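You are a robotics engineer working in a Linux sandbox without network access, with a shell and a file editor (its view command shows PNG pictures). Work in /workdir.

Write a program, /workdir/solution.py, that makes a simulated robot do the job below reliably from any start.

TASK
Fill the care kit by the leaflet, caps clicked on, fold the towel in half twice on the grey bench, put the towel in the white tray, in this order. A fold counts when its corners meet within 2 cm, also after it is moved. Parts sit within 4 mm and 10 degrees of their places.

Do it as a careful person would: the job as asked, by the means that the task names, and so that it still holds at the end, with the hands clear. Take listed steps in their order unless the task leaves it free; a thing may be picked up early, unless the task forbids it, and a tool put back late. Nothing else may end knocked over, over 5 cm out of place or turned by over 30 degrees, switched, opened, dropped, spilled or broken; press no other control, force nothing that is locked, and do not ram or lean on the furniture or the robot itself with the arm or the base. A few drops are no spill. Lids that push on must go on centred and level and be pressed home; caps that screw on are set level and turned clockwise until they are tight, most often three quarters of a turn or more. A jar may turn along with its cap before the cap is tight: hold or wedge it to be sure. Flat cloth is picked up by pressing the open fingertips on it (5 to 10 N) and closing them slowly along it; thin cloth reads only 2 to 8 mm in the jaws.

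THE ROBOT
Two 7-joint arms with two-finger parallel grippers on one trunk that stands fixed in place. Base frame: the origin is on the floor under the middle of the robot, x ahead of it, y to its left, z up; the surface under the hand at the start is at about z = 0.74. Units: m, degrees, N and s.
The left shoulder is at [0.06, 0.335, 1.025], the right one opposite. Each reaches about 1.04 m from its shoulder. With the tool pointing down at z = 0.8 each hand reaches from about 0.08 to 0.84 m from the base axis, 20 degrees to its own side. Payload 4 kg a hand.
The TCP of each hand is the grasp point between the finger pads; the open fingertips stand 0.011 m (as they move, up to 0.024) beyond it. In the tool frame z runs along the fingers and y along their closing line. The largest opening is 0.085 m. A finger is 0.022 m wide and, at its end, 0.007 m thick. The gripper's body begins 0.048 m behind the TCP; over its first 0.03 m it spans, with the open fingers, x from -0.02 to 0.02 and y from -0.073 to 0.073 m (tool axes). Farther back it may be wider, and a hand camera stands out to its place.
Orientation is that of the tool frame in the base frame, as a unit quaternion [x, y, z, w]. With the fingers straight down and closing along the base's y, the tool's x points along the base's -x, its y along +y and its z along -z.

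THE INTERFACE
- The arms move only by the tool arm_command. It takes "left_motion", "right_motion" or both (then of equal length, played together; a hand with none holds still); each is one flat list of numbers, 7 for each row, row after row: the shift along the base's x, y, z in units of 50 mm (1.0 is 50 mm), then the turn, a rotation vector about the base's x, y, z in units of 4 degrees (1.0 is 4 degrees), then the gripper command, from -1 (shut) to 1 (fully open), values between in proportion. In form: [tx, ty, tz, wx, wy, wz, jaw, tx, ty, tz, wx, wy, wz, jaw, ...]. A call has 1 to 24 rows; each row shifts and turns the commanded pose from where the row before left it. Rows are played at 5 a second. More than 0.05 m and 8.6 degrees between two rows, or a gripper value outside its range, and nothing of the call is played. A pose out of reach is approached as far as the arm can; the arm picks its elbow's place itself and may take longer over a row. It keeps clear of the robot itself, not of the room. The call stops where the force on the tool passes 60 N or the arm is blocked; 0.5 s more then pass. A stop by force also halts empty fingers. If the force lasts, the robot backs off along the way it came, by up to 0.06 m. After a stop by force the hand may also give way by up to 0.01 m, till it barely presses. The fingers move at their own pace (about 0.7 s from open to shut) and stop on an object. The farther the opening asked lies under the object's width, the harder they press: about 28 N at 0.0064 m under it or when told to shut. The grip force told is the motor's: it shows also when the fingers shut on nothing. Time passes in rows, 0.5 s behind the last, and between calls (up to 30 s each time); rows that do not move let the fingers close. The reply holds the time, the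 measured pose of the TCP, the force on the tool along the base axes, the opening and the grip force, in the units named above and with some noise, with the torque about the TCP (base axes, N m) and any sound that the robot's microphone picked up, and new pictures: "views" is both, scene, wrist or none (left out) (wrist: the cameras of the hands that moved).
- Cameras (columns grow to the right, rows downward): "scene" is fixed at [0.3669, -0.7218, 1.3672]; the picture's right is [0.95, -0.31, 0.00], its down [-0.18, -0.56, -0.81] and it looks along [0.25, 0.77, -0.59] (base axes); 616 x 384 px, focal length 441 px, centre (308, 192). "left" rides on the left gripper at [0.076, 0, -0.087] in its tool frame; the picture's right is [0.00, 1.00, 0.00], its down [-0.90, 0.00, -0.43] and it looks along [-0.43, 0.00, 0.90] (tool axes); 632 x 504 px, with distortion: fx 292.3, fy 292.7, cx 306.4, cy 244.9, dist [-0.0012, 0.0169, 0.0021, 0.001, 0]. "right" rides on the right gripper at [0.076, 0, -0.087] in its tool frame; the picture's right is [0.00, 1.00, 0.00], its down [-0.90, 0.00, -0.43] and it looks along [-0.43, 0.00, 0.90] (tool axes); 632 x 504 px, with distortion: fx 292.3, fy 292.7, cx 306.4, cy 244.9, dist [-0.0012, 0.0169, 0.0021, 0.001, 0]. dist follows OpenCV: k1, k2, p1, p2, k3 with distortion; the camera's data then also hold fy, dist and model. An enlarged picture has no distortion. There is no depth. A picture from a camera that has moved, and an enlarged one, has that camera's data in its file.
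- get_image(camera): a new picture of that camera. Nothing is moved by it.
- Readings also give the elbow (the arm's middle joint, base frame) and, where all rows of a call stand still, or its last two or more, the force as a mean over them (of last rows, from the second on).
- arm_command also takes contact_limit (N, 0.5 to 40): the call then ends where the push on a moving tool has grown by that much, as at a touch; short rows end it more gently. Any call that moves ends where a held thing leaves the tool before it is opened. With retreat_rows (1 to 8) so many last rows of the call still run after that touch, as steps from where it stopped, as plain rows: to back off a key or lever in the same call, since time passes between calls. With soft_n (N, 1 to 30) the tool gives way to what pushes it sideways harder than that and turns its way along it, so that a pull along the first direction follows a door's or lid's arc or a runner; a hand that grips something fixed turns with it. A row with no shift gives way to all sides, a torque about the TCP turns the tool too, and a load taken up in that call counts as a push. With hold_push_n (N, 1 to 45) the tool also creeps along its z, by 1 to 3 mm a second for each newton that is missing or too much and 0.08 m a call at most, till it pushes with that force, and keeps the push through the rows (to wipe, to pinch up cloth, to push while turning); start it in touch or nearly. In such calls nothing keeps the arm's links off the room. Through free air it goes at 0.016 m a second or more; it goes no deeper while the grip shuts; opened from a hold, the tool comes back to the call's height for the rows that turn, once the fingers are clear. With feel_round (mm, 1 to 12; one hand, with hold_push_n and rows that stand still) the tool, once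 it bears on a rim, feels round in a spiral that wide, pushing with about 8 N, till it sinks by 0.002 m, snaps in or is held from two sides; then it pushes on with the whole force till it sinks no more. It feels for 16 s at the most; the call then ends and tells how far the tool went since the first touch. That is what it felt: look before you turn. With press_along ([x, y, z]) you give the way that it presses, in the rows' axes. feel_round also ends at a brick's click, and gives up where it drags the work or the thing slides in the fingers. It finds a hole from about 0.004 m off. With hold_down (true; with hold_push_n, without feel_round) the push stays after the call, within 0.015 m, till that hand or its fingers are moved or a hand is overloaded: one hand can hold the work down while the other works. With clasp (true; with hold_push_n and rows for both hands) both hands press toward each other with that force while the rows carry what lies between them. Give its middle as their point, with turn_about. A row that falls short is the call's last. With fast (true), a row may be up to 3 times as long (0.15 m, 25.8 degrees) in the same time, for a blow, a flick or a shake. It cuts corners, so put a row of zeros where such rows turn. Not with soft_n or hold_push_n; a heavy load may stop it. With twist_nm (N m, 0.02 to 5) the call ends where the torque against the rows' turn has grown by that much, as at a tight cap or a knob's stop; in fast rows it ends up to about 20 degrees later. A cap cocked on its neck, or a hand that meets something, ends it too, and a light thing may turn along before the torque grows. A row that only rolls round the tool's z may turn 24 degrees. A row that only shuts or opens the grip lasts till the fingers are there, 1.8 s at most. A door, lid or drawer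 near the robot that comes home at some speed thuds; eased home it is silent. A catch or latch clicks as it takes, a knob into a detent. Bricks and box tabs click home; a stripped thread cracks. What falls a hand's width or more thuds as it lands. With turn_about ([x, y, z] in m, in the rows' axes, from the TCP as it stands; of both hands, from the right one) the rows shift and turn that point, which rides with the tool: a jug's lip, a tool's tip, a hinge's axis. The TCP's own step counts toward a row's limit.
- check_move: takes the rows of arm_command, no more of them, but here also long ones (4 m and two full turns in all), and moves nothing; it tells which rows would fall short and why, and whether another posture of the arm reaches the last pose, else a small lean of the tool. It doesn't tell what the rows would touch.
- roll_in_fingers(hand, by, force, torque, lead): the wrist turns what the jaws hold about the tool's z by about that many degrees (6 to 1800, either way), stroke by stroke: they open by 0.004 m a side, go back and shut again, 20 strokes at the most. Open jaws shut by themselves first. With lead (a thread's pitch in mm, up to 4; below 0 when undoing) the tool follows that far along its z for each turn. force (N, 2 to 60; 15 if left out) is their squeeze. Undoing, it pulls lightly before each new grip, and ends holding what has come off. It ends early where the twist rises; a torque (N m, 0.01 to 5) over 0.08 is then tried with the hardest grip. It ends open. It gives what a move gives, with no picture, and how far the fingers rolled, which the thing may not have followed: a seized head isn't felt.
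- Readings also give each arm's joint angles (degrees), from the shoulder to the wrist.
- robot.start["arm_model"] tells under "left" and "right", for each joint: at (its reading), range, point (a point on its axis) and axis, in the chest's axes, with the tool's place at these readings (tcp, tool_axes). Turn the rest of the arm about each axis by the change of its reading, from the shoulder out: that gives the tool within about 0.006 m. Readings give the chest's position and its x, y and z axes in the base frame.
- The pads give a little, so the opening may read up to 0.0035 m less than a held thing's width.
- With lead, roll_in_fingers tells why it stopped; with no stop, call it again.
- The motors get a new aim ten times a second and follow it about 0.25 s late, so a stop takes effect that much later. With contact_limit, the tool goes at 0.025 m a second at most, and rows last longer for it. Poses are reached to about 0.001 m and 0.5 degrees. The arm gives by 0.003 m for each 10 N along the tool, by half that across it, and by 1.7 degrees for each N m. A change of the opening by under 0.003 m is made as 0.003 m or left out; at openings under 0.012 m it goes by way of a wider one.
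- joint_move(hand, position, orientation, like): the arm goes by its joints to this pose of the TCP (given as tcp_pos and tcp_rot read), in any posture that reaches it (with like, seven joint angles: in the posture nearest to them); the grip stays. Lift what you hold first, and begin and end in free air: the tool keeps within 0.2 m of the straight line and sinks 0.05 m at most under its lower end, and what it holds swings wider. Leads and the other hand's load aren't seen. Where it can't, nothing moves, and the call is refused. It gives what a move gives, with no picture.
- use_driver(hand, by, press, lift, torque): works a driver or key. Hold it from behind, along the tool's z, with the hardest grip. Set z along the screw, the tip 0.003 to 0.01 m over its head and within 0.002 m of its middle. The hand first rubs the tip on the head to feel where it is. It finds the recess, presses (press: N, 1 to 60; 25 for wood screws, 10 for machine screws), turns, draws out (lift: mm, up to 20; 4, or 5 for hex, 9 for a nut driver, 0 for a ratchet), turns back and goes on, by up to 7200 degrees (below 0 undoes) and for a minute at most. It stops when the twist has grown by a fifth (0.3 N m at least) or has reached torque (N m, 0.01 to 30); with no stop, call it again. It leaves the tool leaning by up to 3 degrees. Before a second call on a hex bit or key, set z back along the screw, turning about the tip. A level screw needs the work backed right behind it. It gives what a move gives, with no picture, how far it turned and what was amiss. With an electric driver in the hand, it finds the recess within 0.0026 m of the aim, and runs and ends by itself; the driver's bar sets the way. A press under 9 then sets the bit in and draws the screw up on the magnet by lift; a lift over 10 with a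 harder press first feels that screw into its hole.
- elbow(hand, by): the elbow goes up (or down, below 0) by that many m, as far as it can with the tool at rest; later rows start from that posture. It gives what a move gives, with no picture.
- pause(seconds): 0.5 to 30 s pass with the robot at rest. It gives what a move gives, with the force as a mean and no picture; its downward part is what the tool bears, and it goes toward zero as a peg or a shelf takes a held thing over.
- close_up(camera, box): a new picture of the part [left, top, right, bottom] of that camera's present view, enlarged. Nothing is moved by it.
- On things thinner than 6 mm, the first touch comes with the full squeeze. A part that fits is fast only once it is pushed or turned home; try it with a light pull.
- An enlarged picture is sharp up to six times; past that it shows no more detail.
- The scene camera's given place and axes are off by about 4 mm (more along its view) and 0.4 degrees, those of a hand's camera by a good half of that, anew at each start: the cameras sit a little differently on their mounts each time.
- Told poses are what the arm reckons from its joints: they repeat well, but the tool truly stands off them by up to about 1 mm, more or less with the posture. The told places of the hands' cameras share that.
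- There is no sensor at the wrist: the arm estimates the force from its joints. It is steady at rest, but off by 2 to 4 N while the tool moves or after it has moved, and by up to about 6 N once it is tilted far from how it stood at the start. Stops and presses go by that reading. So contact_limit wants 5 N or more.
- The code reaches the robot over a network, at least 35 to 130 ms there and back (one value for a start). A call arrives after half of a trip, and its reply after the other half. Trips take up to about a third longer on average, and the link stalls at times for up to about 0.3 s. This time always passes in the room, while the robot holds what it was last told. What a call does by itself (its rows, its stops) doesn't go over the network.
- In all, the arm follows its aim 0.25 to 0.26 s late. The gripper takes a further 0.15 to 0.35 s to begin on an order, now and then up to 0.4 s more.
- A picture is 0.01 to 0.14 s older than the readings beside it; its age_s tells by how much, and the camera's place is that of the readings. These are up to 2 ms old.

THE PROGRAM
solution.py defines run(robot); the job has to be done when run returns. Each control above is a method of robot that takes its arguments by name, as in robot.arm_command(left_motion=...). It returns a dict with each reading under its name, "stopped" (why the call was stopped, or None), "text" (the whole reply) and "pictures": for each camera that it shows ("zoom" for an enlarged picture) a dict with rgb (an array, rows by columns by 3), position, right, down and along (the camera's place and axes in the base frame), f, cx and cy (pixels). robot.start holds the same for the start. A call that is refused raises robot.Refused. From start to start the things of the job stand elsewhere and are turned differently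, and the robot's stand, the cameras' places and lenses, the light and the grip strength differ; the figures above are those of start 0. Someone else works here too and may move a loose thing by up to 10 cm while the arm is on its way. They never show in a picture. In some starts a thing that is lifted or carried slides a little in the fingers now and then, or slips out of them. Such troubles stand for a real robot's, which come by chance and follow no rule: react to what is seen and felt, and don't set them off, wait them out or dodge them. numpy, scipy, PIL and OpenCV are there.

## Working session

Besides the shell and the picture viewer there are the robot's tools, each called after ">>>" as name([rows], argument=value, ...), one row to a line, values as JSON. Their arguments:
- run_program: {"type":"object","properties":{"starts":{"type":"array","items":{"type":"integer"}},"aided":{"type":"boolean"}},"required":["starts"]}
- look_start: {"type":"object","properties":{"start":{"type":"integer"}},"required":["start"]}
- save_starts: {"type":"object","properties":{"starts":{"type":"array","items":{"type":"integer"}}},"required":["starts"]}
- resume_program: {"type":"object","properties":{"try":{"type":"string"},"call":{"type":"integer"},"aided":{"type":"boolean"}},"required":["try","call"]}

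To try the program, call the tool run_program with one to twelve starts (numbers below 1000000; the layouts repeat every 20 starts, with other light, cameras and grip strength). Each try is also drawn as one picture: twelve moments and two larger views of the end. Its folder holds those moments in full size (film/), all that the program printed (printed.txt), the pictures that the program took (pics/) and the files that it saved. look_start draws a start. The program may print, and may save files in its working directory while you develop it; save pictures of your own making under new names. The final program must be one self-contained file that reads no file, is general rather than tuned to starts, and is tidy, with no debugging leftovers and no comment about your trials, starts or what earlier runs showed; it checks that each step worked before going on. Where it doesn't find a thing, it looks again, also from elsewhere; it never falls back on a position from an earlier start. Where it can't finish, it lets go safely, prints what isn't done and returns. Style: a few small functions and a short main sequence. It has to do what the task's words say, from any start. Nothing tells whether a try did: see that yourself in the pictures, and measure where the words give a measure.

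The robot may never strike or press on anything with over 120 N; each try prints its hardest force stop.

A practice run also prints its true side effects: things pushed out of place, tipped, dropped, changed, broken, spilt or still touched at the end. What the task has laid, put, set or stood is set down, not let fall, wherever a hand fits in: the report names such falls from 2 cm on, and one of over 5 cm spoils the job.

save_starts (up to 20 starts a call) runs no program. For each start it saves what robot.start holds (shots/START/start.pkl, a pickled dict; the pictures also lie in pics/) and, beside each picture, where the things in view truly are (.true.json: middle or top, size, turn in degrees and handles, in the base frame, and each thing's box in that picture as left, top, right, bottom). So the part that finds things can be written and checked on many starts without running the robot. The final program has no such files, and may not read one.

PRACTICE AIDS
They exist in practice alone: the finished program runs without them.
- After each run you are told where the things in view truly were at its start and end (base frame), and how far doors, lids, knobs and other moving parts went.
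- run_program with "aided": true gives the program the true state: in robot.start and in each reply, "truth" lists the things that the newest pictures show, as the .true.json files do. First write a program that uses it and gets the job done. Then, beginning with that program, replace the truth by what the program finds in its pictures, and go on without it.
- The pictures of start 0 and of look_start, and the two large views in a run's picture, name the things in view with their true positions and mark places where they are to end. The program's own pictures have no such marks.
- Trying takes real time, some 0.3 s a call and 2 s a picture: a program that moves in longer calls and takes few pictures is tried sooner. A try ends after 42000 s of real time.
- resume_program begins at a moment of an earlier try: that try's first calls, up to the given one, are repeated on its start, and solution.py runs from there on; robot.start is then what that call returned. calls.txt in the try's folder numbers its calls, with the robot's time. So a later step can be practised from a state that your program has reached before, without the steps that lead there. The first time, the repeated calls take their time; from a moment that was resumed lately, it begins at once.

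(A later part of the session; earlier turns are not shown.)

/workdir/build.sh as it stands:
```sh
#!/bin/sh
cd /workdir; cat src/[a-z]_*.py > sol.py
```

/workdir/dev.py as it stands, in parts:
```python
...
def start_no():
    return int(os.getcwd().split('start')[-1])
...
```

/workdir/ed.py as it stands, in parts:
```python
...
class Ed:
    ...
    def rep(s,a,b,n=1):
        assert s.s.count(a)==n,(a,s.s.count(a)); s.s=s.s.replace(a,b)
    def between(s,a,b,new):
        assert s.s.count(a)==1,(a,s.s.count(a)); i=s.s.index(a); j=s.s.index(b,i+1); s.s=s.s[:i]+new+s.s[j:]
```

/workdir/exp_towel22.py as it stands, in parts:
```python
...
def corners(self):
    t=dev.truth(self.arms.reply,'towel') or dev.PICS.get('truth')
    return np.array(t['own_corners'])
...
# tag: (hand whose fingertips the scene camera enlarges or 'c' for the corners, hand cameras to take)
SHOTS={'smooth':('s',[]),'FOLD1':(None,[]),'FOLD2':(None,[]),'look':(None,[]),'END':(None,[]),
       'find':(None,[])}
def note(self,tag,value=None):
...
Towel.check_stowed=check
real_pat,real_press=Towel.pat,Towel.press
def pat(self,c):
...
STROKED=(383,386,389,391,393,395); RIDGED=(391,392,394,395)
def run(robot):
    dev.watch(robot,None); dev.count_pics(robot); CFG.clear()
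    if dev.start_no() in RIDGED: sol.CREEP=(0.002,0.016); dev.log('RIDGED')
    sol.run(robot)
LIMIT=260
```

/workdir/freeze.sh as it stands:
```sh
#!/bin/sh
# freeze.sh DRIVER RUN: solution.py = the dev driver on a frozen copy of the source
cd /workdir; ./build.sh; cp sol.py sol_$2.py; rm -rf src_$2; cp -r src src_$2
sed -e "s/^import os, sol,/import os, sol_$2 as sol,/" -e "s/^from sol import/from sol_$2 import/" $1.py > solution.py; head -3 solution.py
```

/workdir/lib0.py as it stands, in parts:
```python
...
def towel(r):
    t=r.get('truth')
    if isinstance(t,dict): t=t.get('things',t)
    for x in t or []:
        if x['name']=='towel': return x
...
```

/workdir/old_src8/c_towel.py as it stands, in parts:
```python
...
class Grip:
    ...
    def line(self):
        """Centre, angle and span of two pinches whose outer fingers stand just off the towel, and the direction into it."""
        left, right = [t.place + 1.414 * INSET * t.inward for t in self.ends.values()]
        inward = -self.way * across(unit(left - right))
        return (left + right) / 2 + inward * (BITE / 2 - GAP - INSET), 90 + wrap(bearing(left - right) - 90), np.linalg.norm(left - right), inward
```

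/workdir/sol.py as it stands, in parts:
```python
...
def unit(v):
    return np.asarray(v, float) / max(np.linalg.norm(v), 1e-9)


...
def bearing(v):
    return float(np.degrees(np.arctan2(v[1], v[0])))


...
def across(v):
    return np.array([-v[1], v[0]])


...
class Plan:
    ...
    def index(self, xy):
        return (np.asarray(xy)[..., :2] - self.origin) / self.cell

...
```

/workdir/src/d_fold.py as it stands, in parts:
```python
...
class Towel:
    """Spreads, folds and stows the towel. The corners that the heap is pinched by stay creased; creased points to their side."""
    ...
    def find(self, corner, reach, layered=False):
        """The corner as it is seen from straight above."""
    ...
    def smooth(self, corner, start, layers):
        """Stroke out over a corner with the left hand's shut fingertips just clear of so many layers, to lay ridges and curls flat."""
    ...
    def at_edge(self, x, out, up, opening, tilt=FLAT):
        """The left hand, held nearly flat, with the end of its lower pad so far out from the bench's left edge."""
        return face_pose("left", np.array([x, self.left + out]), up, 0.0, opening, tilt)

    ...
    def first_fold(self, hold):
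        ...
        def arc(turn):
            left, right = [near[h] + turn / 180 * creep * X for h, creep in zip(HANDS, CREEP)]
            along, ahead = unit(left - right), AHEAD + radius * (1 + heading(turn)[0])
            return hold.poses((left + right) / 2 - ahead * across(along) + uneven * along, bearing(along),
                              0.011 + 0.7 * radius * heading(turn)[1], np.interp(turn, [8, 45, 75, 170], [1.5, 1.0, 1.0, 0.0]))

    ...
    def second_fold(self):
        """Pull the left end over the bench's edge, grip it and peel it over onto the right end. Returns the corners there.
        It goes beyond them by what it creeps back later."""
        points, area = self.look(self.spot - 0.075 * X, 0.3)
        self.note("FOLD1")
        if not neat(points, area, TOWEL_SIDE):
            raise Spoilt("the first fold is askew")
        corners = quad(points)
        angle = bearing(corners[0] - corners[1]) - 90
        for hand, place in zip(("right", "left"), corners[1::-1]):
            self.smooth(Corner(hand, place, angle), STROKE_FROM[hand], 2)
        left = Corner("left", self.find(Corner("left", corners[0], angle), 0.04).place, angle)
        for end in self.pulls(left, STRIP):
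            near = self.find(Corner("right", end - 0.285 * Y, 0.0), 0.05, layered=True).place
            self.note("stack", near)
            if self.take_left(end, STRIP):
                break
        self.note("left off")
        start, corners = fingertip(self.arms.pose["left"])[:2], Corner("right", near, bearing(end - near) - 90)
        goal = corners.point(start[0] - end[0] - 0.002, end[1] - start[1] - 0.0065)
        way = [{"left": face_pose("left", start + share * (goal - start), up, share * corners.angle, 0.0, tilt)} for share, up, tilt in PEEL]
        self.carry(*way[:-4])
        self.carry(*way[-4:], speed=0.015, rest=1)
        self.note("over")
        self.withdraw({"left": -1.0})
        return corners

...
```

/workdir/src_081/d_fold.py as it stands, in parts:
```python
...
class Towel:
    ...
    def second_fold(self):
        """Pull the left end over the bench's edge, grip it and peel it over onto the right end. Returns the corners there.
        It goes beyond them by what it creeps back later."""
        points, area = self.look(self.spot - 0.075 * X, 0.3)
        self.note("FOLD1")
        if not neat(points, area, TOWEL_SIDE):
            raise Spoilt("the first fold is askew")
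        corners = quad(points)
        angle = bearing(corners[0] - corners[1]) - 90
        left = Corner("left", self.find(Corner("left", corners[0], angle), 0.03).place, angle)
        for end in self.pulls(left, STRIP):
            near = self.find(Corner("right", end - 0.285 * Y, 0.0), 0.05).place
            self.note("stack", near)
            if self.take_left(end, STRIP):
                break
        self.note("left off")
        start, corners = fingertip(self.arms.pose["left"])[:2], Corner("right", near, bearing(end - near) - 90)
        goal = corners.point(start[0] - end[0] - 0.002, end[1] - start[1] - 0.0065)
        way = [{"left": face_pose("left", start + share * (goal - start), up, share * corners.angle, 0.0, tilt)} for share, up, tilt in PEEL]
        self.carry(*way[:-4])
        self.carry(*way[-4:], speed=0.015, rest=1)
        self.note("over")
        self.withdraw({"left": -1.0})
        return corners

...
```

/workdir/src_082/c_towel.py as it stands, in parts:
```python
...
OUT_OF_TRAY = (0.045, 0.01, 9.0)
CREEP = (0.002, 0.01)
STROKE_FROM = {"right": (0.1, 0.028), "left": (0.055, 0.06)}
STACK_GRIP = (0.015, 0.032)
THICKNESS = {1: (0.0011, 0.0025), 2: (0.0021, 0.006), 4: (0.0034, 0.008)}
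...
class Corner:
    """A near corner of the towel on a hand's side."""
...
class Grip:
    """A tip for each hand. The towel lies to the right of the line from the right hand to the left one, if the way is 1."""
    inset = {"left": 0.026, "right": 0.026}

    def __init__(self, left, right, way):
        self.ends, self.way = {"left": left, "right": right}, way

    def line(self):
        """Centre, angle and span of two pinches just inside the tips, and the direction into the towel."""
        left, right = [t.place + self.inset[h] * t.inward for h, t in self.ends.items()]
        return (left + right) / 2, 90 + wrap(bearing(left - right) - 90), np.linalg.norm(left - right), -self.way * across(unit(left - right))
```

```bash
cd /workdir
python3 - <<'E'
from ed import Ed
with Ed('src/d_fold.py') as e:
    e.between('    def smooth(self, corner, start, layers):','    def at_edge(','')
E
grep -n "def at_edge" -B3 -A3 src/d_fold.py; cat ed.py; grep -n "option" runs/082_start343/printed.txt | head -3; grep -n "option" runs/082_start397/printed.txt | head; sed -n 1,14p runs/082_start343/log.txt | cut -c1-260
```

```text
237-        arms.go("left", changed(stops[-1]["left"], 0.02 * UP), changed(stops[-1]["left"], 0.08 * UP), step=0.03)
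238-        self.note("slid")
239-
240:    def at_edge(self, x, out, up, opening, tilt=FLAT):
241-        """The left hand, held nearly flat, with the end of its lower pad so far out from the bench's left edge."""
242-        return face_pose("left", np.array([x, self.left + out]), up, 0.0, opening, tilt)
243-
"""tiny edit helper: with Ed(path) as e: e.rep(a,b); e.between(start,end,new)"""
class Ed:
    def __init__(s,p): s.p=p; s.s=open(p).read()
    def __enter__(s): return s
    def __exit__(s,t,*a):
        if t is None: open(s.p,'w').write(s.s)
    def rep(s,a,b,n=1):
        assert s.s.count(a)==n,(a,s.s.count(a)); s.s=s.s.replace(a,b)
    def between(s,a,b,new):
        assert s.s.count(a)==1,(a,s.s.count(a)); i=s.s.index(a); j=s.s.index(b,i+1); s.s=s.s[:i]+new+s.s[j:]
KIT done 0.0
bench [0.3479, 0.3102, 0.0401] [-0.7  0.6 -1.4  0.9  0.7 -2.1] 0.96
look area 0.0228 t24.2 real29 stop=None |l [0.555, 0.056, 1.093] F[-1.5, 0.6, 1.4] w85.0 |r [0.479, -0.321, 1.019] F[-0.3, -0.4, -1.3] w85.0
      [[701, 18, 1], [673, 116, 1], [528, 81, 1], [565, -4, 1]] 0.29 0.83
[([521.0, -13.0], 101, 0.47), ([735.0, 26.0], 81, 0.6), ([700.0, 138.0], 46, 0.0), ([577.0, 136.0], 115, 0.07), ([484.0, 49.0], 96, 0.9)]
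option [694.0, 74.0] 107 0.102 {'left': 180, 'right': -15} True
   corner [([733.0, 37.0], 80, 0.2)]
pressed    t33.4 real48 stop=None |l [0.679, 0.125, 0.765] F[0.8, 0.9, 7.6] w43.7 |r [0.708, 0.029, 0.765] F[-1.0, -1.1, 6.0] w44.5
      [[703, 20, 5], [672, 116, 1], [528, 81, 1], [565, -4, 1]] 0.28 0.813
shut       t36.2 real71 stop=None |l [0.66, 0.119, 0.768] F[2.3, 0.4, 8.2] w3.5 |r [0.687, 0.027, 0.767] F[2.4, -0.2, 5.2] w4.7
      [[686, 23, 15], [665, 111, 1], [528, 81, 1], [565, -4, 1]] 0.26 0.811
lifted     t41.3 real109 stop=None |l [0.428, 0.115, 1.067] F[0.9, -1.3, 1.0] w3.1 |r [0.425, 0.024, 1.064] F[0.1, 0.4, -1.2] w4.7
      [[422, 17, 312], [448, 113, 286], [459, 128, 55], [460, -5, 105]] 0.13 1.067
span 0.164
```

```bash
cd /workdir && python3 - <<'E'
from ed import Ed
with Ed('src/d_fold.py') as e:
    e.rep('''        for hand, place in zip(("right", "left"), corners[1::-1]):
            self.smooth(Corner(hand, place, angle), STROKE_FROM[hand], 2)
''','')
    e.rep('''self.find(Corner("left", corners[0], angle), 0.04).place''','''self.find(Corner("left", corners[0], angle), 0.03).place''')
    e.rep('end[1] - start[1] - 0.0065)','end[1] - start[1] - 0.008)')
    e.rep('+ uneven * along, bearing(along),','+ (uneven + 0.002) * along, bearing(along),')
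with Ed('src/c_towel.py') as e:
    e.rep('''STROKE_FROM = {"right": (0.1, 0.028), "left": (0.055, 0.06)}
''','')
    e.rep('CREEP = (0.002, 0.01)','CREEP = (0.002, 0.008)')
    e.rep('''    inset = {"left": 0.026, "right": 0.026}
''','')
    e.between('        """Centre, angle and span of two pinches just inside the tips','XXXX' if 0 else '        return (left + right) / 2, 90','''        """Centre, angle and span of two pinches just inside the tips, and the direction into the towel.
        A sharp tip may have a corner tucked under it, and is pinched deeper, so that the corner is not curled."""
        left, right = [t.place + 0.026 * t.inward for t in self.ends.values()]
        inward = -self.way * across(unit(left - right))
        left, right = [p + 0.011 * (t.angle < 70) * inward for p, t in zip((left, right), self.ends.values())]
''')
    e.rep('np.linalg.norm(left - right), -self.way * across(unit(left - right))','np.linalg.norm(left - right), inward')
s=open('exp_towel22.py').read()
a=s.index('real_pat,real_press='); b=s.index('def run(robot)')
s=s[:a]+'''real_pat=Towel.pat
def pat(self,c):
    real_pat(self,c); self.note('F2after')
Towel.pat=pat
'''+s[b:]
s=s.replace("    if dev.start_no() in RIDGED: sol.CREEP=(0.002,0.016); dev.log('RIDGED')\n","").replace("'smooth':('s',[]),","")
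open('exp_towel23.py','w').write(s)
E
sed -n '/^class Grip/,$p' src/c_towel.py; diff src_081/d_fold.py src/d_fold.py; ./build.sh; python3 smoke_towel.py exp_towel23 7 10 2>&1 | tail -5
```

```text
class Grip:
    """A tip for each hand. The towel lies to the right of the line from the right hand to the left one, if the way is 1."""

    def __init__(self, left, right, way):
        self.ends, self.way = {"left": left, "right": right}, way

    def line(self):
        """Centre, angle and span of two pinches just inside the tips, and the direction into the towel.
        A sharp tip may have a corner tucked under it, and is pinched deeper, so that the corner is not curled."""
        left, right = [t.place + 0.026 * t.inward for t in self.ends.values()]
        inward = -self.way * across(unit(left - right))
        left, right = [p + 0.011 * (t.angle < 70) * inward for p, t in zip((left, right), self.ends.values())]
        return (left + right) / 2, 90 + wrap(bearing(left - right) - 90), np.linalg.norm(left - right), inward
145c145
<     def find(self, corner, reach):
---
>     def find(self, corner, reach, layered=False):
147c147,148
<         tip = tip_near(self.shape_below(corner.point(0.02, 0.02))[0], corner.place, heading(corner.angle - SIDE[corner.hand] * 45), reach)
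---
>         points = self.shape_below(corner.point(0.02, 0.02))[0]
>         tip = tip_near(points, corner.place, heading(corner.angle - SIDE[corner.hand] * 45), reach)
150c151,152
<         return Corner(corner.hand, tip.place, wrap(bearing(tip.inward) + SIDE[corner.hand] * 45))
---
>         place = outer_corner(points, Corner(corner.hand, tip.place, corner.angle)) if layered else tip.place
>         return Corner(corner.hand, place, wrap(bearing(tip.inward) + SIDE[corner.hand] * 45))
485c487
<             left, right = [near[h] + turn / 180 * creep * X for h, creep in zip(HANDS, (0.002, 0.01))]
---
>             left, right = [near[h] + turn / 180 * creep * X for h, creep in zip(HANDS, CREEP)]
487c489
<             return hold.poses((left + right) / 2 - ahead * across(along) + uneven * along, bearing(along),
---
>             return hold.poses((left + right) / 2 - ahead * across(along) + (uneven + 0.002) * along, bearing(along),
516c518
<             near = self.find(Corner("right", end - 0.285 * Y, 0.0), 0.05).place
---
>             near = self.find(Corner("right", end - 0.285 * Y, 0.0), 0.05, layered=True).place
522c524
<         goal = corners.point(start[0] - end[0] - 0.002, end[1] - start[1] - 0.0065)
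---
>         goal = corners.point(start[0] - end[0] - 0.002, end[1] - start[1] - 0.008)
7 141 292 {} GAPS {'tip': 0.028, 'rightgrip': 0.021, 'offered': 0.011, 'combed': 0.011, 'right off': 0.011, 'both': 0.014} LOW {'look area 0.0471l': -0.004, 'look area 0.0471r': -0.004, 'pressedl': -0.007, 'pressedr': -0.007, 'shutl': -0.001, 'shutr': -0.001, 'findl': -0.006, 'drawnl': 0.001, 'drawnr': 0.001, 'FOLD2l': 0.0, 'F2afterl': 0.0} ['END']
10 141 292 {} GAPS {'tip': 0.028, 'rightgrip': 0.021, 'offered': 0.011, 'combed': 0.011, 'right off': 0.011, 'both': 0.014} LOW {'look area 0.0471l': -0.004, 'look area 0.0471r': -0.004, 'pressedl': -0.008, 'pressedr': -0.007, 'shutl': -0.002, 'shutr': -0.002, 'findl': -0.006, 'drawnl': 0.001, 'drawnr': 0.001, 'FOLD2l': 0.0, 'F2afterl': 0.0} ['END']
```

```bash
cd /workdir && ./freeze.sh exp_towel23 083
```

```text
import sys; sys.path.insert(0,'/workdir')
import os, sol_083 as sol, dev, json, pickle, glob, copy
from sol_083 import *
```

>>> run_program(starts=[403,423,406,408,409,411,412,413,415,416,417,419], aided=true)

```text
start 403: the program ran to its end; ended at 468 s after 208 calls; force stops 0; side effects: none; picture: runs/083_start403/film.png
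truly, at the start (base frame, m): white tray middle [0.532, -0.418, 0.751], turned -14.0 degrees; lens mist bottle middle [0.591, -0.428, 0.781], turned -14.0 degrees; black dust blower middle [0.48, -0.403, 0.79], turned -14.0 degrees; anti-fog dropper middle [0.46, -0.46, 0.774], turned -14.0 degrees; seal grease pot middle [0.518, -0.474, 0.761], turned -14.0 degrees; purple lens brush middle [0.577, -0.488, 0.773], turned -14.0 degrees; yellow swab tube middle [0.54, -0.416, 0.775], turned -14.0 degrees; blue mist cap middle [0.441, -0.513, 0.756], turned -14.0 degrees; green dropper cap middle [0.571, -0.545, 0.754], turned -14.0 degrees; orange grease lid middle [0.487, -0.524, 0.749], turned -14.0 degrees; purple brush cap middle [0.532, -0.535, 0.757], turned -14.0 degrees; towel middle [0.608, 0.063, 0.767], its own corners [[0.701, 0.018, 0.741], [0.673, 0.116, 0.741], [0.528, 0.081, 0.741], [0.565, -0.004, 0.741]], 29% lying open; grey bench top [0.748, -0.336, 0.74], turned 90.0 degrees; white tray top [0.519, -0.471, 0.744], turned -14.0 degrees
truly, at the end (base frame, m): white tray middle [0.532, -0.418, 0.751], turned -14.0 degrees; lens mist bottle middle [0.591, -0.428, 0.781], turned -14.0 degrees; black dust blower middle [0.48, -0.403, 0.79], turned -14.0 degrees; anti-fog dropper middle [0.46, -0.46, 0.774], turned -14.0 degrees; seal grease pot middle [0.518, -0.474, 0.761], turned -14.0 degrees; purple lens brush middle [0.577, -0.488, 0.773], turned -14.0 degrees; yellow swab tube middle [0.54, -0.416, 0.775], turned -14.0 degrees; blue mist cap middle [0.441, -0.513, 0.756], turned -14.0 degrees; green dropper cap middle [0.571, -0.545, 0.754], turned -14.0 degrees; orange grease lid middle [0.487, -0.524, 0.749], turned -14.0 degrees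; purple brush cap middle [0.532, -0.535, 0.757], turned -14.0 degrees; towel middle [0.565, 0.157, 0.757], its own corners [[0.647, 0.098, 0.753], [0.645, 0.143, 0.759], [0.605, 0.097, 0.762], [0.626, 0.119, 0.764]], 16% lying open; grey bench top [0.748, -0.336, 0.74], turned 90.0 degrees; white tray top [0.519, -0.471, 0.744], turned -14.0 degrees; care kit leaflet middle [0.872, -0.231, 0.873], turned -77.0 degrees

start 423: the program ran to its end; ended at 502 s after 211 calls; force stops 0; side effects: none; picture: runs/083_start423/film.png
truly, at the start (base frame, m): white tray middle [0.532, -0.418, 0.751], turned -14.0 degrees; lens mist bottle middle [0.591, -0.428, 0.781], turned -14.0 degrees; black dust blower middle [0.48, -0.403, 0.79], turned -14.0 degrees; anti-fog dropper middle [0.46, -0.46, 0.774], turned -14.0 degrees; seal grease pot middle [0.518, -0.474, 0.761], turned -14.0 degrees; purple lens brush middle [0.577, -0.488, 0.773], turned -14.0 degrees; yellow swab tube middle [0.54, -0.416, 0.775], turned -14.0 degrees; blue mist cap middle [0.441, -0.513, 0.756], turned -14.0 degrees; green dropper cap middle [0.571, -0.545, 0.754], turned -14.0 degrees; orange grease lid middle [0.487, -0.524, 0.749], turned -14.0 degrees; purple brush cap middle [0.532, -0.535, 0.757], turned -14.0 degrees; towel middle [0.608, 0.063, 0.767], its own corners [[0.701, 0.018, 0.741], [0.673, 0.116, 0.741], [0.528, 0.081, 0.741], [0.565, -0.004, 0.741]], 29% lying open; grey bench top [0.748, -0.336, 0.74], turned 90.0 degrees; white tray top [0.519, -0.471, 0.744], turned -14.0 degrees
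truly, at the end (base frame, m): white tray middle [0.532, -0.418, 0.751], turned -14.0 degrees; lens mist bottle middle [0.591, -0.428, 0.781], turned -14.0 degrees; black dust blower middle [0.48, -0.403, 0.79], turned -14.0 degrees; anti-fog dropper middle [0.46, -0.46, 0.774], turned -14.0 degrees; seal grease pot middle [0.518, -0.474, 0.761], turned -14.0 degrees; purple lens brush middle [0.577, -0.488, 0.773], turned -14.0 degrees; yellow swab tube middle [0.54, -0.416, 0.775], turned -14.0 degrees; blue mist cap middle [0.441, -0.513, 0.756], turned -14.0 degrees; green dropper cap middle [0.571, -0.545, 0.754], turned -14.0 degrees; orange grease lid middle [0.487, -0.524, 0.749], turned -14.0 degrees; purple brush cap middle [0.532, -0.535, 0.757], turned -14.0 degrees; towel middle [0.581, 0.037, 0.746], its own corners [[0.515, 0.114, 0.746], [0.528, 0.101, 0.746], [0.519, 0.109, 0.748], [0.516, 0.113, 0.741]], 26% lying open; grey bench top [0.748, -0.336, 0.74], turned 90.0 degrees; white tray top [0.519, -0.471, 0.744], turned -14.0 degrees; care kit leaflet middle [0.872, -0.231, 0.873], turned -77.0 degrees

start 406: the program ran to its end; ended at 325 s after 137 calls; force stops 0; side effects: none; picture: runs/083_start406/film.png
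truly, at the start (base frame, m): white tray middle [0.565, -0.218, 0.751], turned -14.0 degrees; lens mist bottle middle [0.624, -0.229, 0.781], turned -14.0 degrees; black dust blower middle [0.513, -0.203, 0.79], turned -14.0 degrees; anti-fog dropper middle [0.493, -0.259, 0.774], turned -14.0 degrees; seal grease pot middle [0.551, -0.274, 0.761], turned -14.0 degrees; purple lens brush middle [0.609, -0.289, 0.773], turned -14.0 degrees; yellow swab tube middle [0.573, -0.216, 0.775], turned -14.0 degrees; blue mist cap middle [0.473, -0.312, 0.756], turned -14.0 degrees; green dropper cap middle [0.603, -0.345, 0.754], turned -14.0 degrees; orange grease lid middle [0.519, -0.324, 0.749], turned -14.0 degrees; purple brush cap middle [0.564, -0.335, 0.757], turned -14.0 degrees; towel middle [0.511, 0.222, 0.769], its own corners [[0.609, 0.171, 0.744], [0.582, 0.27, 0.741], [0.433, 0.236, 0.742], [0.469, 0.169, 0.741]], 29% lying open; grey bench top [0.748, -0.186, 0.74], turned 90.0 degrees; white tray top [0.552, -0.271, 0.744], turned -14.0 degrees
truly, at the end (base frame, m): white tray middle [0.565, -0.218, 0.751], turned -14.0 degrees; lens mist bottle middle [0.624, -0.229, 0.781], turned -14.0 degrees; black dust blower middle [0.513, -0.203, 0.79], turned -14.0 degrees; anti-fog dropper middle [0.493, -0.259, 0.774], turned -14.0 degrees; seal grease pot middle [0.551, -0.274, 0.761], turned -14.0 degrees; purple lens brush middle [0.609, -0.289, 0.773], turned -14.0 degrees; yellow swab tube middle [0.573, -0.216, 0.775], turned -14.0 degrees; blue mist cap middle [0.473, -0.312, 0.756], turned -14.0 degrees; green dropper cap middle [0.603, -0.345, 0.754], turned -14.0 degrees; orange grease lid middle [0.519, -0.324, 0.749], turned -14.0 degrees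; purple brush cap middle [0.564, -0.335, 0.757], turned -14.0 degrees; towel middle [0.601, 0.22, 0.743], its own corners [[0.506, 0.038, 0.741], [0.613, 0.102, 0.742], [0.627, 0.386, 0.75], [0.451, 0.329, 0.741]], 74% lying open; grey bench top [0.748, -0.186, 0.74], turned 90.0 degrees; white tray top [0.552, -0.271, 0.744], turned -14.0 degrees

start 408: the program ran to its end; ended at 302 s after 129 calls; force stops 0; side effects: none; picture: runs/083_start408/film.png
truly, at the start (base frame, m): white tray middle [0.346, -0.428, 0.751], turned -10.0 degrees; lens mist bottle middle [0.406, -0.434, 0.781], turned -10.0 degrees; black dust blower middle [0.293, -0.417, 0.79], turned -10.0 degrees; anti-fog dropper middle [0.277, -0.475, 0.774], turned -10.0 degrees; seal grease pot middle [0.336, -0.485, 0.761], turned -10.0 degrees; purple lens brush middle [0.395, -0.495, 0.773], turned -10.0 degrees; yellow swab tube middle [0.353, -0.425, 0.775], turned -10.0 degrees; blue mist cap middle [0.261, -0.529, 0.756], turned -10.0 degrees; green dropper cap middle [0.393, -0.552, 0.754], turned -10.0 degrees; orange grease lid middle [0.307, -0.537, 0.749], turned -10.0 degrees; purple brush cap middle [0.354, -0.545, 0.757], turned -10.0 degrees; towel middle [0.402, 0.022, 0.769], its own corners [[0.505, -0.006, 0.744], [0.477, 0.084, 0.741], [0.321, 0.02, 0.742], [0.375, -0.054, 0.741]], 29% lying open; grey bench top [0.598, -0.336, 0.74], turned 90.0 degrees; white tray top [0.336, -0.482, 0.744], turned -10.0 degrees; teal t-shirt middle [0.607, -0.856, 0.772], its own corners (two of the hem, then the upper outer ends) [[0.593, -0.771, 0.742], [0.611, -0.848, 0.741], [0.509, -0.904, 0.741], [0.681, -0.799, 0.741]], the middle of its top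 edge [0.579, -0.946, 0.742], 21% lying open; care kit leaflet middle [0.722, -0.206, 0.873], turned -85.0 degrees
truly, at the end (base frame, m): white tray middle [0.346, -0.428, 0.751], turned -10.0 degrees; lens mist bottle middle [0.406, -0.434, 0.781], turned -10.0 degrees; black dust blower middle [0.293, -0.417, 0.79], turned -10.0 degrees; anti-fog dropper middle [0.277, -0.475, 0.774], turned -10.0 degrees; seal grease pot middle [0.336, -0.485, 0.761], turned -10.0 degrees; purple lens brush middle [0.395, -0.495, 0.773], turned -10.0 degrees; yellow swab tube middle [0.353, -0.425, 0.775], turned -10.0 degrees; blue mist cap middle [0.261, -0.529, 0.756], turned -10.0 degrees; green dropper cap middle [0.393, -0.552, 0.754], turned -10.0 degrees; orange grease lid middle [0.307, -0.537, 0.749], turned -10.0 degrees; purple brush cap middle [0.354, -0.545, 0.757], turned -10.0 degrees; towel middle [0.429, 0.131, 0.747], its own corners [[0.397, -0.033, 0.758], [0.485, 0.241, 0.743], [0.345, 0.294, 0.741], [0.391, 0.01, 0.745]], 55% lying open; grey bench top [0.598, -0.336, 0.74], turned 90.0 degrees; white tray top [0.336, -0.482, 0.744], turned -10.0 degrees; care kit leaflet middle [0.722, -0.206, 0.873], turned -85.0 degrees

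start 409: the program ran to its end; ended at 351 s after 158 calls; force stops 0; side effects: none; picture: runs/083_start409/film.png
truly, at the start (base frame, m): white tray middle [0.533, -0.183, 0.751], turned -176.0 degrees; lens mist bottle middle [0.473, -0.191, 0.781], turned -176.0 degrees; black dust blower middle [0.587, -0.181, 0.79], turned -176.0 degrees; anti-fog dropper middle [0.589, -0.121, 0.774], turned -176.0 degrees; seal grease pot middle [0.529, -0.125, 0.761], turned -176.0 degrees; purple lens brush middle [0.47, -0.129, 0.773], turned -176.0 degrees; yellow swab tube middle [0.526, -0.187, 0.775], turned -176.0 degrees; blue mist cap middle [0.592, -0.065, 0.756], turned -176.0 degrees; green dropper cap middle [0.458, -0.073, 0.754], turned -176.0 degrees; orange grease lid middle [0.545, -0.068, 0.749], turned -176.0 degrees; purple brush cap middle [0.498, -0.071, 0.757], turned -176.0 degrees; towel middle [0.571, 0.153, 0.77], its own corners [[0.656, 0.087, 0.745], [0.645, 0.192, 0.741], [0.492, 0.176, 0.742], [0.519, 0.091, 0.741]], 28% lying open; grey bench top [0.748, -0.236, 0.74], turned 90.0 degrees; white tray top [0.53, -0.128, 0.744], turned -176.0 degrees
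truly, at the end (base frame, m): white tray middle [0.533, -0.183, 0.751], turned -176.0 degrees; lens mist bottle middle [0.473, -0.191, 0.781], turned -176.0 degrees; black dust blower middle [0.587, -0.181, 0.79], turned -176.0 degrees; anti-fog dropper middle [0.589, -0.121, 0.774], turned -176.0 degrees; seal grease pot middle [0.529, -0.125, 0.761], turned -176.0 degrees; purple lens brush middle [0.47, -0.129, 0.773], turned -176.0 degrees; yellow swab tube middle [0.526, -0.187, 0.775], turned -176.0 degrees; blue mist cap middle [0.592, -0.065, 0.756], turned -176.0 degrees; green dropper cap middle [0.458, -0.073, 0.754], turned -176.0 degrees; orange grease lid middle [0.545, -0.068, 0.749], turned -176.0 degrees; purple brush cap middle [0.498, -0.071, 0.757], turned -176.0 degrees; towel middle [0.58, 0.132, 0.745], its own corners [[0.509, 0.203, 0.742], [0.524, 0.193, 0.747], [0.516, 0.206, 0.746], [0.512, 0.204, 0.741]], 26% lying open; grey bench top [0.748, -0.236, 0.74], turned 90.0 degrees; white tray top [0.53, -0.128, 0.744], turned -176.0 degrees; care kit leaflet middle [0.868, -0.1, 0.873], turned -90.0 degrees

start 411: the program ran to its end; ended at 386 s after 168 calls; force stops 0; side effects: none; picture: runs/083_start411/film.png
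truly, at the start (base frame, m): white tray middle [0.417, -0.382, 0.751], turned 165.0 degrees; lens mist bottle middle [0.358, -0.371, 0.781], turned 165.0 degrees; black dust blower middle [0.469, -0.398, 0.79], turned 165.0 degrees; anti-fog dropper middle [0.49, -0.342, 0.774], turned 165.0 degrees; seal grease pot middle [0.432, -0.326, 0.761], turned 165.0 degrees; purple lens brush middle [0.374, -0.311, 0.773], turned 165.0 degrees; yellow swab tube middle [0.409, -0.384, 0.775], turned 165.0 degrees; blue mist cap middle [0.51, -0.289, 0.756], turned 165.0 degrees; green dropper cap middle [0.381, -0.255, 0.754], turned 165.0 degrees; orange grease lid middle [0.465, -0.277, 0.749], turned 165.0 degrees; purple brush cap middle [0.419, -0.265, 0.757], turned 165.0 degrees; towel middle [0.366, 0.024, 0.766], its own corners [[0.445, -0.044, 0.741], [0.458, 0.054, 0.741], [0.29, 0.058, 0.741], [0.308, -0.03, 0.741]], 28% lying open; grey bench top [0.598, -0.386, 0.74], turned 90.0 degrees; white tray top [0.431, -0.329, 0.744], turned 165.0 degrees; care kit leaflet middle [0.726, -0.322, 0.873], turned -86.0 degrees
truly, at the end (base frame, m): white tray middle [0.417, -0.382, 0.751], turned 165.0 degrees; lens mist bottle middle [0.358, -0.371, 0.781], turned 165.0 degrees; black dust blower middle [0.469, -0.398, 0.79], turned 165.0 degrees; anti-fog dropper middle [0.49, -0.342, 0.774], turned 165.0 degrees; seal grease pot middle [0.432, -0.326, 0.761], turned 165.0 degrees; purple lens brush middle [0.374, -0.311, 0.773], turned 165.0 degrees; yellow swab tube middle [0.409, -0.384, 0.775], turned 165.0 degrees; blue mist cap middle [0.51, -0.289, 0.756], turned 165.0 degrees; green dropper cap middle [0.381, -0.255, 0.754], turned 165.0 degrees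; orange grease lid middle [0.465, -0.277, 0.749], turned 165.0 degrees; purple brush cap middle [0.419, -0.265, 0.757], turned 165.0 degrees; towel middle [0.432, -0.034, 0.746], its own corners [[0.358, -0.102, 0.745], [0.351, -0.097, 0.745], [0.354, -0.095, 0.747], [0.358, -0.096, 0.741]], 27% lying open; grey bench top [0.598, -0.386, 0.74], turned 90.0 degrees; white tray top [0.431, -0.329, 0.744], turned 165.0 degrees

start 412: the program ran to its end; ended at 376 s after 160 calls; force stops 0; side effects: none; picture: runs/083_start412/film.png
truly, at the start (base frame, m): white tray middle [0.419, -0.351, 0.751], turned -99.0 degrees; lens mist bottle middle [0.413, -0.411, 0.781], turned -99.0 degrees; black dust blower middle [0.43, -0.298, 0.79], turned -99.0 degrees; anti-fog dropper middle [0.371, -0.283, 0.774], turned -99.0 degrees; seal grease pot middle [0.362, -0.342, 0.761], turned -99.0 degrees; purple lens brush middle [0.352, -0.401, 0.773], turned -99.0 degrees; yellow swab tube middle [0.422, -0.359, 0.775], turned -99.0 degrees; blue mist cap middle [0.317, -0.268, 0.756], turned -99.0 degrees; green dropper cap middle [0.296, -0.4, 0.754], turned -99.0 degrees; orange grease lid middle [0.309, -0.314, 0.749], turned -99.0 degrees; purple brush cap middle [0.302, -0.361, 0.757], turned -99.0 degrees; towel middle [0.463, 0.112, 0.769], its own corners [[0.533, 0.032, 0.743], [0.544, 0.136, 0.741], [0.391, 0.149, 0.742], [0.4, 0.061, 0.741]], 28% lying open; grey bench top [0.598, -0.336, 0.74], turned 90.0 degrees; white tray top [0.365, -0.342, 0.744], turned -99.0 degrees; care kit leaflet middle [0.721, -0.206, 0.873], turned -85.0 degrees
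truly, at the end (base frame, m): white tray middle [0.419, -0.351, 0.751], turned -99.0 degrees; lens mist bottle middle [0.413, -0.411, 0.781], turned -99.0 degrees; black dust blower middle [0.43, -0.298, 0.79], turned -99.0 degrees; anti-fog dropper middle [0.371, -0.283, 0.774], turned -99.0 degrees; seal grease pot middle [0.362, -0.342, 0.761], turned -99.0 degrees; purple lens brush middle [0.352, -0.401, 0.773], turned -99.0 degrees; yellow swab tube middle [0.422, -0.359, 0.775], turned -99.0 degrees; blue mist cap middle [0.317, -0.268, 0.756], turned -99.0 degrees; green dropper cap middle [0.296, -0.4, 0.754], turned -99.0 degrees; orange grease lid middle [0.309, -0.314, 0.749], turned -99.0 degrees; purple brush cap middle [0.302, -0.361, 0.757], turned -99.0 degrees; towel middle [0.431, 0.018, 0.746], its own corners [[0.365, -0.062, 0.741], [0.353, -0.045, 0.747], [0.358, -0.047, 0.748], [0.359, -0.049, 0.742]], 27% lying open; grey bench top [0.598, -0.336, 0.74], turned 90.0 degrees; white tray top [0.365, -0.342, 0.744], turned -99.0 degrees; care kit leaflet middle [0.721, -0.206, 0.873], turned -85.0 degrees

start 413: the program ran to its end; ended at 365 s after 161 calls; force stops 0; side effects: none; picture: runs/083_start413/film.png
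truly, at the start (base frame, m): white tray middle [0.503, -0.4, 0.751], turned -90.0 degrees; lens mist bottle middle [0.507, -0.46, 0.781], turned -90.0 degrees; black dust blower middle [0.505, -0.346, 0.79], turned -90.0 degrees; anti-fog dropper middle [0.445, -0.34, 0.774], turned -90.0 degrees; seal grease pot middle [0.445, -0.4, 0.761], turned -90.0 degrees; purple lens brush middle [0.445, -0.46, 0.773], turned -90.0 degrees; yellow swab tube middle [0.507, -0.407, 0.775], turned -90.0 degrees; blue mist cap middle [0.389, -0.334, 0.756], turned -90.0 degrees; green dropper cap middle [0.389, -0.468, 0.754], turned -90.0 degrees; orange grease lid middle [0.389, -0.381, 0.749], turned -90.0 degrees; purple brush cap middle [0.389, -0.428, 0.757], turned -90.0 degrees; towel middle [0.531, 0.025, 0.768], its own corners [[0.625, -0.023, 0.744], [0.596, 0.074, 0.741], [0.448, 0.035, 0.741], [0.487, -0.046, 0.741]], 29% lying open; white tray top [0.448, -0.4, 0.744], turned -90.0 degrees; teal t-shirt middle [0.707, -0.856, 0.772], its own corners (two of the hem, then the upper outer ends) [[0.693, -0.771, 0.742], [0.711, -0.848, 0.741], [0.609, -0.904, 0.741], [0.781, -0.799, 0.741]], the middle of its top edge [0.679, -0.946, 0.742], 21% lying open
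truly, at the end (base frame, m): white tray middle [0.503, -0.4, 0.751], turned -90.0 degrees; lens mist bottle middle [0.507, -0.46, 0.781], turned -90.0 degrees; black dust blower middle [0.505, -0.346, 0.79], turned -90.0 degrees; anti-fog dropper middle [0.445, -0.34, 0.774], turned -90.0 degrees; seal grease pot middle [0.445, -0.4, 0.761], turned -90.0 degrees; purple lens brush middle [0.445, -0.46, 0.773], turned -90.0 degrees; yellow swab tube middle [0.507, -0.407, 0.775], turned -90.0 degrees; blue mist cap middle [0.389, -0.334, 0.756], turned -90.0 degrees; green dropper cap middle [0.389, -0.468, 0.754], turned -90.0 degrees; orange grease lid middle [0.389, -0.381, 0.749], turned -90.0 degrees; purple brush cap middle [0.389, -0.428, 0.757], turned -90.0 degrees; towel middle [0.533, 0.036, 0.745], its own corners [[0.459, 0.109, 0.743], [0.466, 0.109, 0.75], [0.471, 0.107, 0.748], [0.464, 0.107, 0.741]], 28% lying open; grey bench top [0.698, -0.336, 0.74], turned 90.0 degrees; white tray top [0.448, -0.4, 0.744], turned -90.0 degrees; care kit leaflet middle [0.825, -0.217, 0.873], turned -85.0 degrees

start 415: the program ran to its end; ended at 393 s after 159 calls; force stops 0; side effects: none; picture: runs/083_start415/film.png
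truly, at the start (base frame, m): white tray middle [0.511, -0.341, 0.751], turned -175.0 degrees; lens mist bottle middle [0.452, -0.35, 0.781], turned -175.0 degrees; black dust blower middle [0.565, -0.338, 0.79], turned -175.0 degrees; anti-fog dropper middle [0.566, -0.278, 0.774], turned -175.0 degrees; seal grease pot middle [0.506, -0.283, 0.761], turned -175.0 degrees; purple lens brush middle [0.447, -0.288, 0.773], turned -175.0 degrees; yellow swab tube middle [0.504, -0.345, 0.775], turned -175.0 degrees; blue mist cap middle [0.568, -0.222, 0.756], turned -175.0 degrees; green dropper cap middle [0.434, -0.233, 0.754], turned -175.0 degrees; orange grease lid middle [0.521, -0.226, 0.749], turned -175.0 degrees; purple brush cap middle [0.474, -0.229, 0.757], turned -175.0 degrees; towel middle [0.483, 0.056, 0.769], its own corners [[0.567, -0.013, 0.741], [0.558, 0.096, 0.741], [0.41, 0.082, 0.742], [0.431, 0.009, 0.741]], 29% lying open; grey bench top [0.648, -0.336, 0.74], turned 90.0 degrees; white tray top [0.507, -0.286, 0.744], turned -175.0 degrees; care kit leaflet middle [0.773, -0.239, 0.873], turned -85.0 degrees
truly, at the end (base frame, m): white tray middle [0.511, -0.341, 0.751], turned -175.0 degrees; lens mist bottle middle [0.452, -0.35, 0.781], turned -175.0 degrees; black dust blower middle [0.565, -0.338, 0.79], turned -175.0 degrees; anti-fog dropper middle [0.566, -0.278, 0.774], turned -175.0 degrees; seal grease pot middle [0.506, -0.283, 0.761], turned -175.0 degrees; purple lens brush middle [0.447, -0.288, 0.773], turned -175.0 degrees; yellow swab tube middle [0.504, -0.345, 0.775], turned -175.0 degrees; blue mist cap middle [0.568, -0.222, 0.756], turned -175.0 degrees; green dropper cap middle [0.434, -0.233, 0.754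], turned -175.0 degrees; orange grease lid middle [0.521, -0.226, 0.749], turned -175.0 degrees; purple brush cap middle [0.474, -0.229, 0.757], turned -175.0 degrees; towel middle [0.485, 0.035, 0.745], its own corners [[0.413, 0.109, 0.744], [0.414, 0.105, 0.751], [0.417, 0.102, 0.751], [0.412, 0.1, 0.741]], 27% lying open; grey bench top [0.648, -0.336, 0.74], turned 90.0 degrees; white tray top [0.507, -0.286, 0.744], turned -175.0 degrees; care kit leaflet middle [0.773, -0.239, 0.873], turned -85.0 degrees

start 416: the program ran to its end; ended at 340 s after 155 calls; force stops 0; side effects: none; picture: runs/083_start416/film.png
truly, at the start (base frame, m): white tray middle [0.538, -0.286, 0.751], turned -148.0 degrees; lens mist bottle middle [0.489, -0.321, 0.781], turned -148.0 degrees; black dust blower middle [0.585, -0.26, 0.79], turned -148.0 degrees; anti-fog dropper middle [0.559, -0.205, 0.774], turned -148.0 degrees; seal grease pot middle [0.508, -0.237, 0.761], turned -148.0 degrees; purple lens brush middle [0.457, -0.269, 0.773], turned -148.0 degrees; yellow swab tube middle [0.534, -0.293, 0.775], turned -148.0 degrees; blue mist cap middle [0.534, -0.155, 0.756], turned -148.0 degrees; green dropper cap middle [0.42, -0.225, 0.754], turned -148.0 degrees; orange grease lid middle [0.494, -0.18, 0.749], turned -148.0 degrees; purple brush cap middle [0.454, -0.204, 0.757], turned -148.0 degrees; towel middle [0.635, 0.043, 0.769], its own corners [[0.728, -0.009, 0.744], [0.707, 0.091, 0.741], [0.554, 0.055, 0.742], [0.591, -0.025, 0.741]], 28% lying open; grey bench top [0.748, -0.336, 0.74], turned 90.0 degrees; white tray top [0.509, -0.24, 0.744], turned -148.0 degrees; care kit leaflet middle [0.868, -0.2, 0.873], turned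 -90.0 degrees
truly, at the end (base frame, m): white tray middle [0.538, -0.286, 0.751], turned -148.0 degrees; lens mist bottle middle [0.489, -0.321, 0.781], turned -148.0 degrees; black dust blower middle [0.585, -0.26, 0.79], turned -148.0 degrees; anti-fog dropper middle [0.559, -0.205, 0.774], turned -148.0 degrees; seal grease pot middle [0.508, -0.237, 0.761], turned -148.0 degrees; purple lens brush middle [0.457, -0.269, 0.773], turned -148.0 degrees; yellow swab tube middle [0.534, -0.293, 0.775], turned -148.0 degrees; blue mist cap middle [0.534, -0.155, 0.756], turned -148.0 degrees; green dropper cap middle [0.42, -0.225, 0.754], turned -148.0 degrees; orange grease lid middle [0.494, -0.18, 0.749], turned -148.0 degrees; purple brush cap middle [0.454, -0.204, 0.757], turned -148.0 degrees; towel middle [0.549, 0.145, 0.742], its own corners [[0.404, 0.304, 0.742], [0.691, 0.277, 0.741], [0.686, -0.002, 0.748], [0.399, 0.013, 0.743]], 97% lying open; grey bench top [0.748, -0.336, 0.74], turned 90.0 degrees; white tray top [0.509, -0.24, 0.744], turned -148.0 degrees; care kit leaflet middle [0.868, -0.2, 0.873], turned -90.0 degrees

start 417: the program ran to its end; ended at 369 s after 159 calls; force stops 0; side effects: none; picture: runs/083_start417/film.png
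truly, at the start (base frame, m): white tray middle [0.55, -0.323, 0.751], turned 31.0 degrees; lens mist bottle middle [0.599, -0.288, 0.781], turned 31.0 degrees; black dust blower middle [0.503, -0.349, 0.79], turned 31.0 degrees; anti-fog dropper middle [0.529, -0.404, 0.774], turned 31.0 degrees; seal grease pot middle [0.58, -0.372, 0.761], turned 31.0 degrees; purple lens brush middle [0.632, -0.341, 0.773], turned 31.0 degrees; yellow swab tube middle [0.554, -0.316, 0.775], turned 31.0 degrees; blue mist cap middle [0.553, -0.454, 0.756], turned 31.0 degrees; green dropper cap middle [0.667, -0.385, 0.754], turned 31.0 degrees; orange grease lid middle [0.593, -0.43, 0.749], turned 31.0 degrees; purple brush cap middle [0.633, -0.406, 0.757], turned 31.0 degrees; towel middle [0.6, 0.142, 0.771], its own corners [[0.697, 0.094, 0.744], [0.667, 0.192, 0.741], [0.521, 0.15, 0.742], [0.561, 0.069, 0.741]], 28% lying open; grey bench top [0.748, -0.236, 0.74], turned 90.0 degrees; white tray top [0.579, -0.37, 0.744], turned 31.0 degrees
truly, at the end (base frame, m): white tray middle [0.55, -0.323, 0.751], turned 31.0 degrees; lens mist bottle middle [0.599, -0.288, 0.781], turned 31.0 degrees; black dust blower middle [0.503, -0.349, 0.79], turned 31.0 degrees; anti-fog dropper middle [0.529, -0.404, 0.774], turned 31.0 degrees; seal grease pot middle [0.58, -0.372, 0.761], turned 31.0 degrees; purple lens brush middle [0.632, -0.341, 0.773], turned 31.0 degrees; yellow swab tube middle [0.554, -0.316, 0.775], turned 31.0 degrees; blue mist cap middle [0.553, -0.454, 0.756], turned 31.0 degrees; green dropper cap middle [0.667, -0.385, 0.754], turned 31.0 degrees; orange grease lid middle [0.593, -0.43, 0.749], turned 31.0 degrees; purple brush cap middle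 [0.633, -0.406, 0.757], turned 31.0 degrees; towel middle [0.585, 0.141, 0.746], its own corners [[0.513, 0.215, 0.741], [0.512, 0.212, 0.751], [0.52, 0.212, 0.749], [0.511, 0.206, 0.741]], 26% lying open; grey bench top [0.748, -0.236, 0.74], turned 90.0 degrees; white tray top [0.579, -0.37, 0.744], turned 31.0 degrees; care kit leaflet middle [0.872, -0.126, 0.873], turned -99.0 degrees

start 419: the program ran to its end; ended at 364 s after 157 calls; force stops 0; side effects: none; picture: runs/083_start419/film.png
truly, at the start (base frame, m): white tray middle [0.488, -0.366, 0.751], turned -21.0 degrees; lens mist bottle middle [0.545, -0.384, 0.781], turned -21.0 degrees; black dust blower middle [0.438, -0.345, 0.79], turned -21.0 degrees; anti-fog dropper middle [0.411, -0.399, 0.774], turned -21.0 degrees; seal grease pot middle [0.467, -0.42, 0.761], turned -21.0 degrees; purple lens brush middle [0.523, -0.442, 0.773], turned -21.0 degrees; yellow swab tube middle [0.496, -0.365, 0.775], turned -21.0 degrees; blue mist cap middle [0.386, -0.449, 0.756], turned -21.0 degrees; green dropper cap middle [0.511, -0.497, 0.754], turned -21.0 degrees; orange grease lid middle [0.43, -0.466, 0.749], turned -21.0 degrees; purple brush cap middle [0.473, -0.482, 0.757], turned -21.0 degrees; towel middle [0.466, 0.15, 0.767], its own corners [[0.542, 0.08, 0.746], [0.562, 0.176, 0.741], [0.393, 0.19, 0.741], [0.406, 0.098, 0.741]], 29% lying open; grey bench top [0.648, -0.286, 0.74], turned 90.0 degrees; white tray top [0.468, -0.417, 0.744], turned -21.0 degrees; teal t-shirt middle [0.657, -0.806, 0.772], its own corners (two of the hem, then the upper outer ends) [[0.643, -0.721, 0.742], [0.661, -0.798, 0.741], [0.559, -0.854, 0.741], [0.731, -0.749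, 0.741]], the middle of its top edge [0.629, -0.896, 0.742], 21% lying open
truly, at the end (base frame, m): white tray middle [0.488, -0.366, 0.751], turned -21.0 degrees; lens mist bottle middle [0.545, -0.384, 0.781], turned -21.0 degrees; black dust blower middle [0.438, -0.345, 0.79], turned -21.0 degrees; anti-fog dropper middle [0.411, -0.399, 0.774], turned -21.0 degrees; seal grease pot middle [0.467, -0.42, 0.761], turned -21.0 degrees; purple lens brush middle [0.523, -0.442, 0.773], turned -21.0 degrees; yellow swab tube middle [0.496, -0.365, 0.775], turned -21.0 degrees; blue mist cap middle [0.386, -0.449, 0.756], turned -21.0 degrees; green dropper cap middle [0.511, -0.497, 0.754], turned -21.0 degrees; orange grease lid middle [0.43, -0.466, 0.749], turned -21.0 degrees; purple brush cap middle [0.473, -0.482, 0.757], turned -21.0 degrees; towel middle [0.483, 0.082, 0.745], its own corners [[0.408, 0.155, 0.746], [0.408, 0.15, 0.747], [0.416, 0.152, 0.747], [0.41, 0.15, 0.741]], 26% lying open; grey bench top [0.648, -0.286, 0.74], turned 90.0 degrees; white tray top [0.468, -0.417, 0.744], turned -21.0 degrees; care kit leaflet middle [0.77, -0.181, 0.873], turned -95.0 degrees
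```

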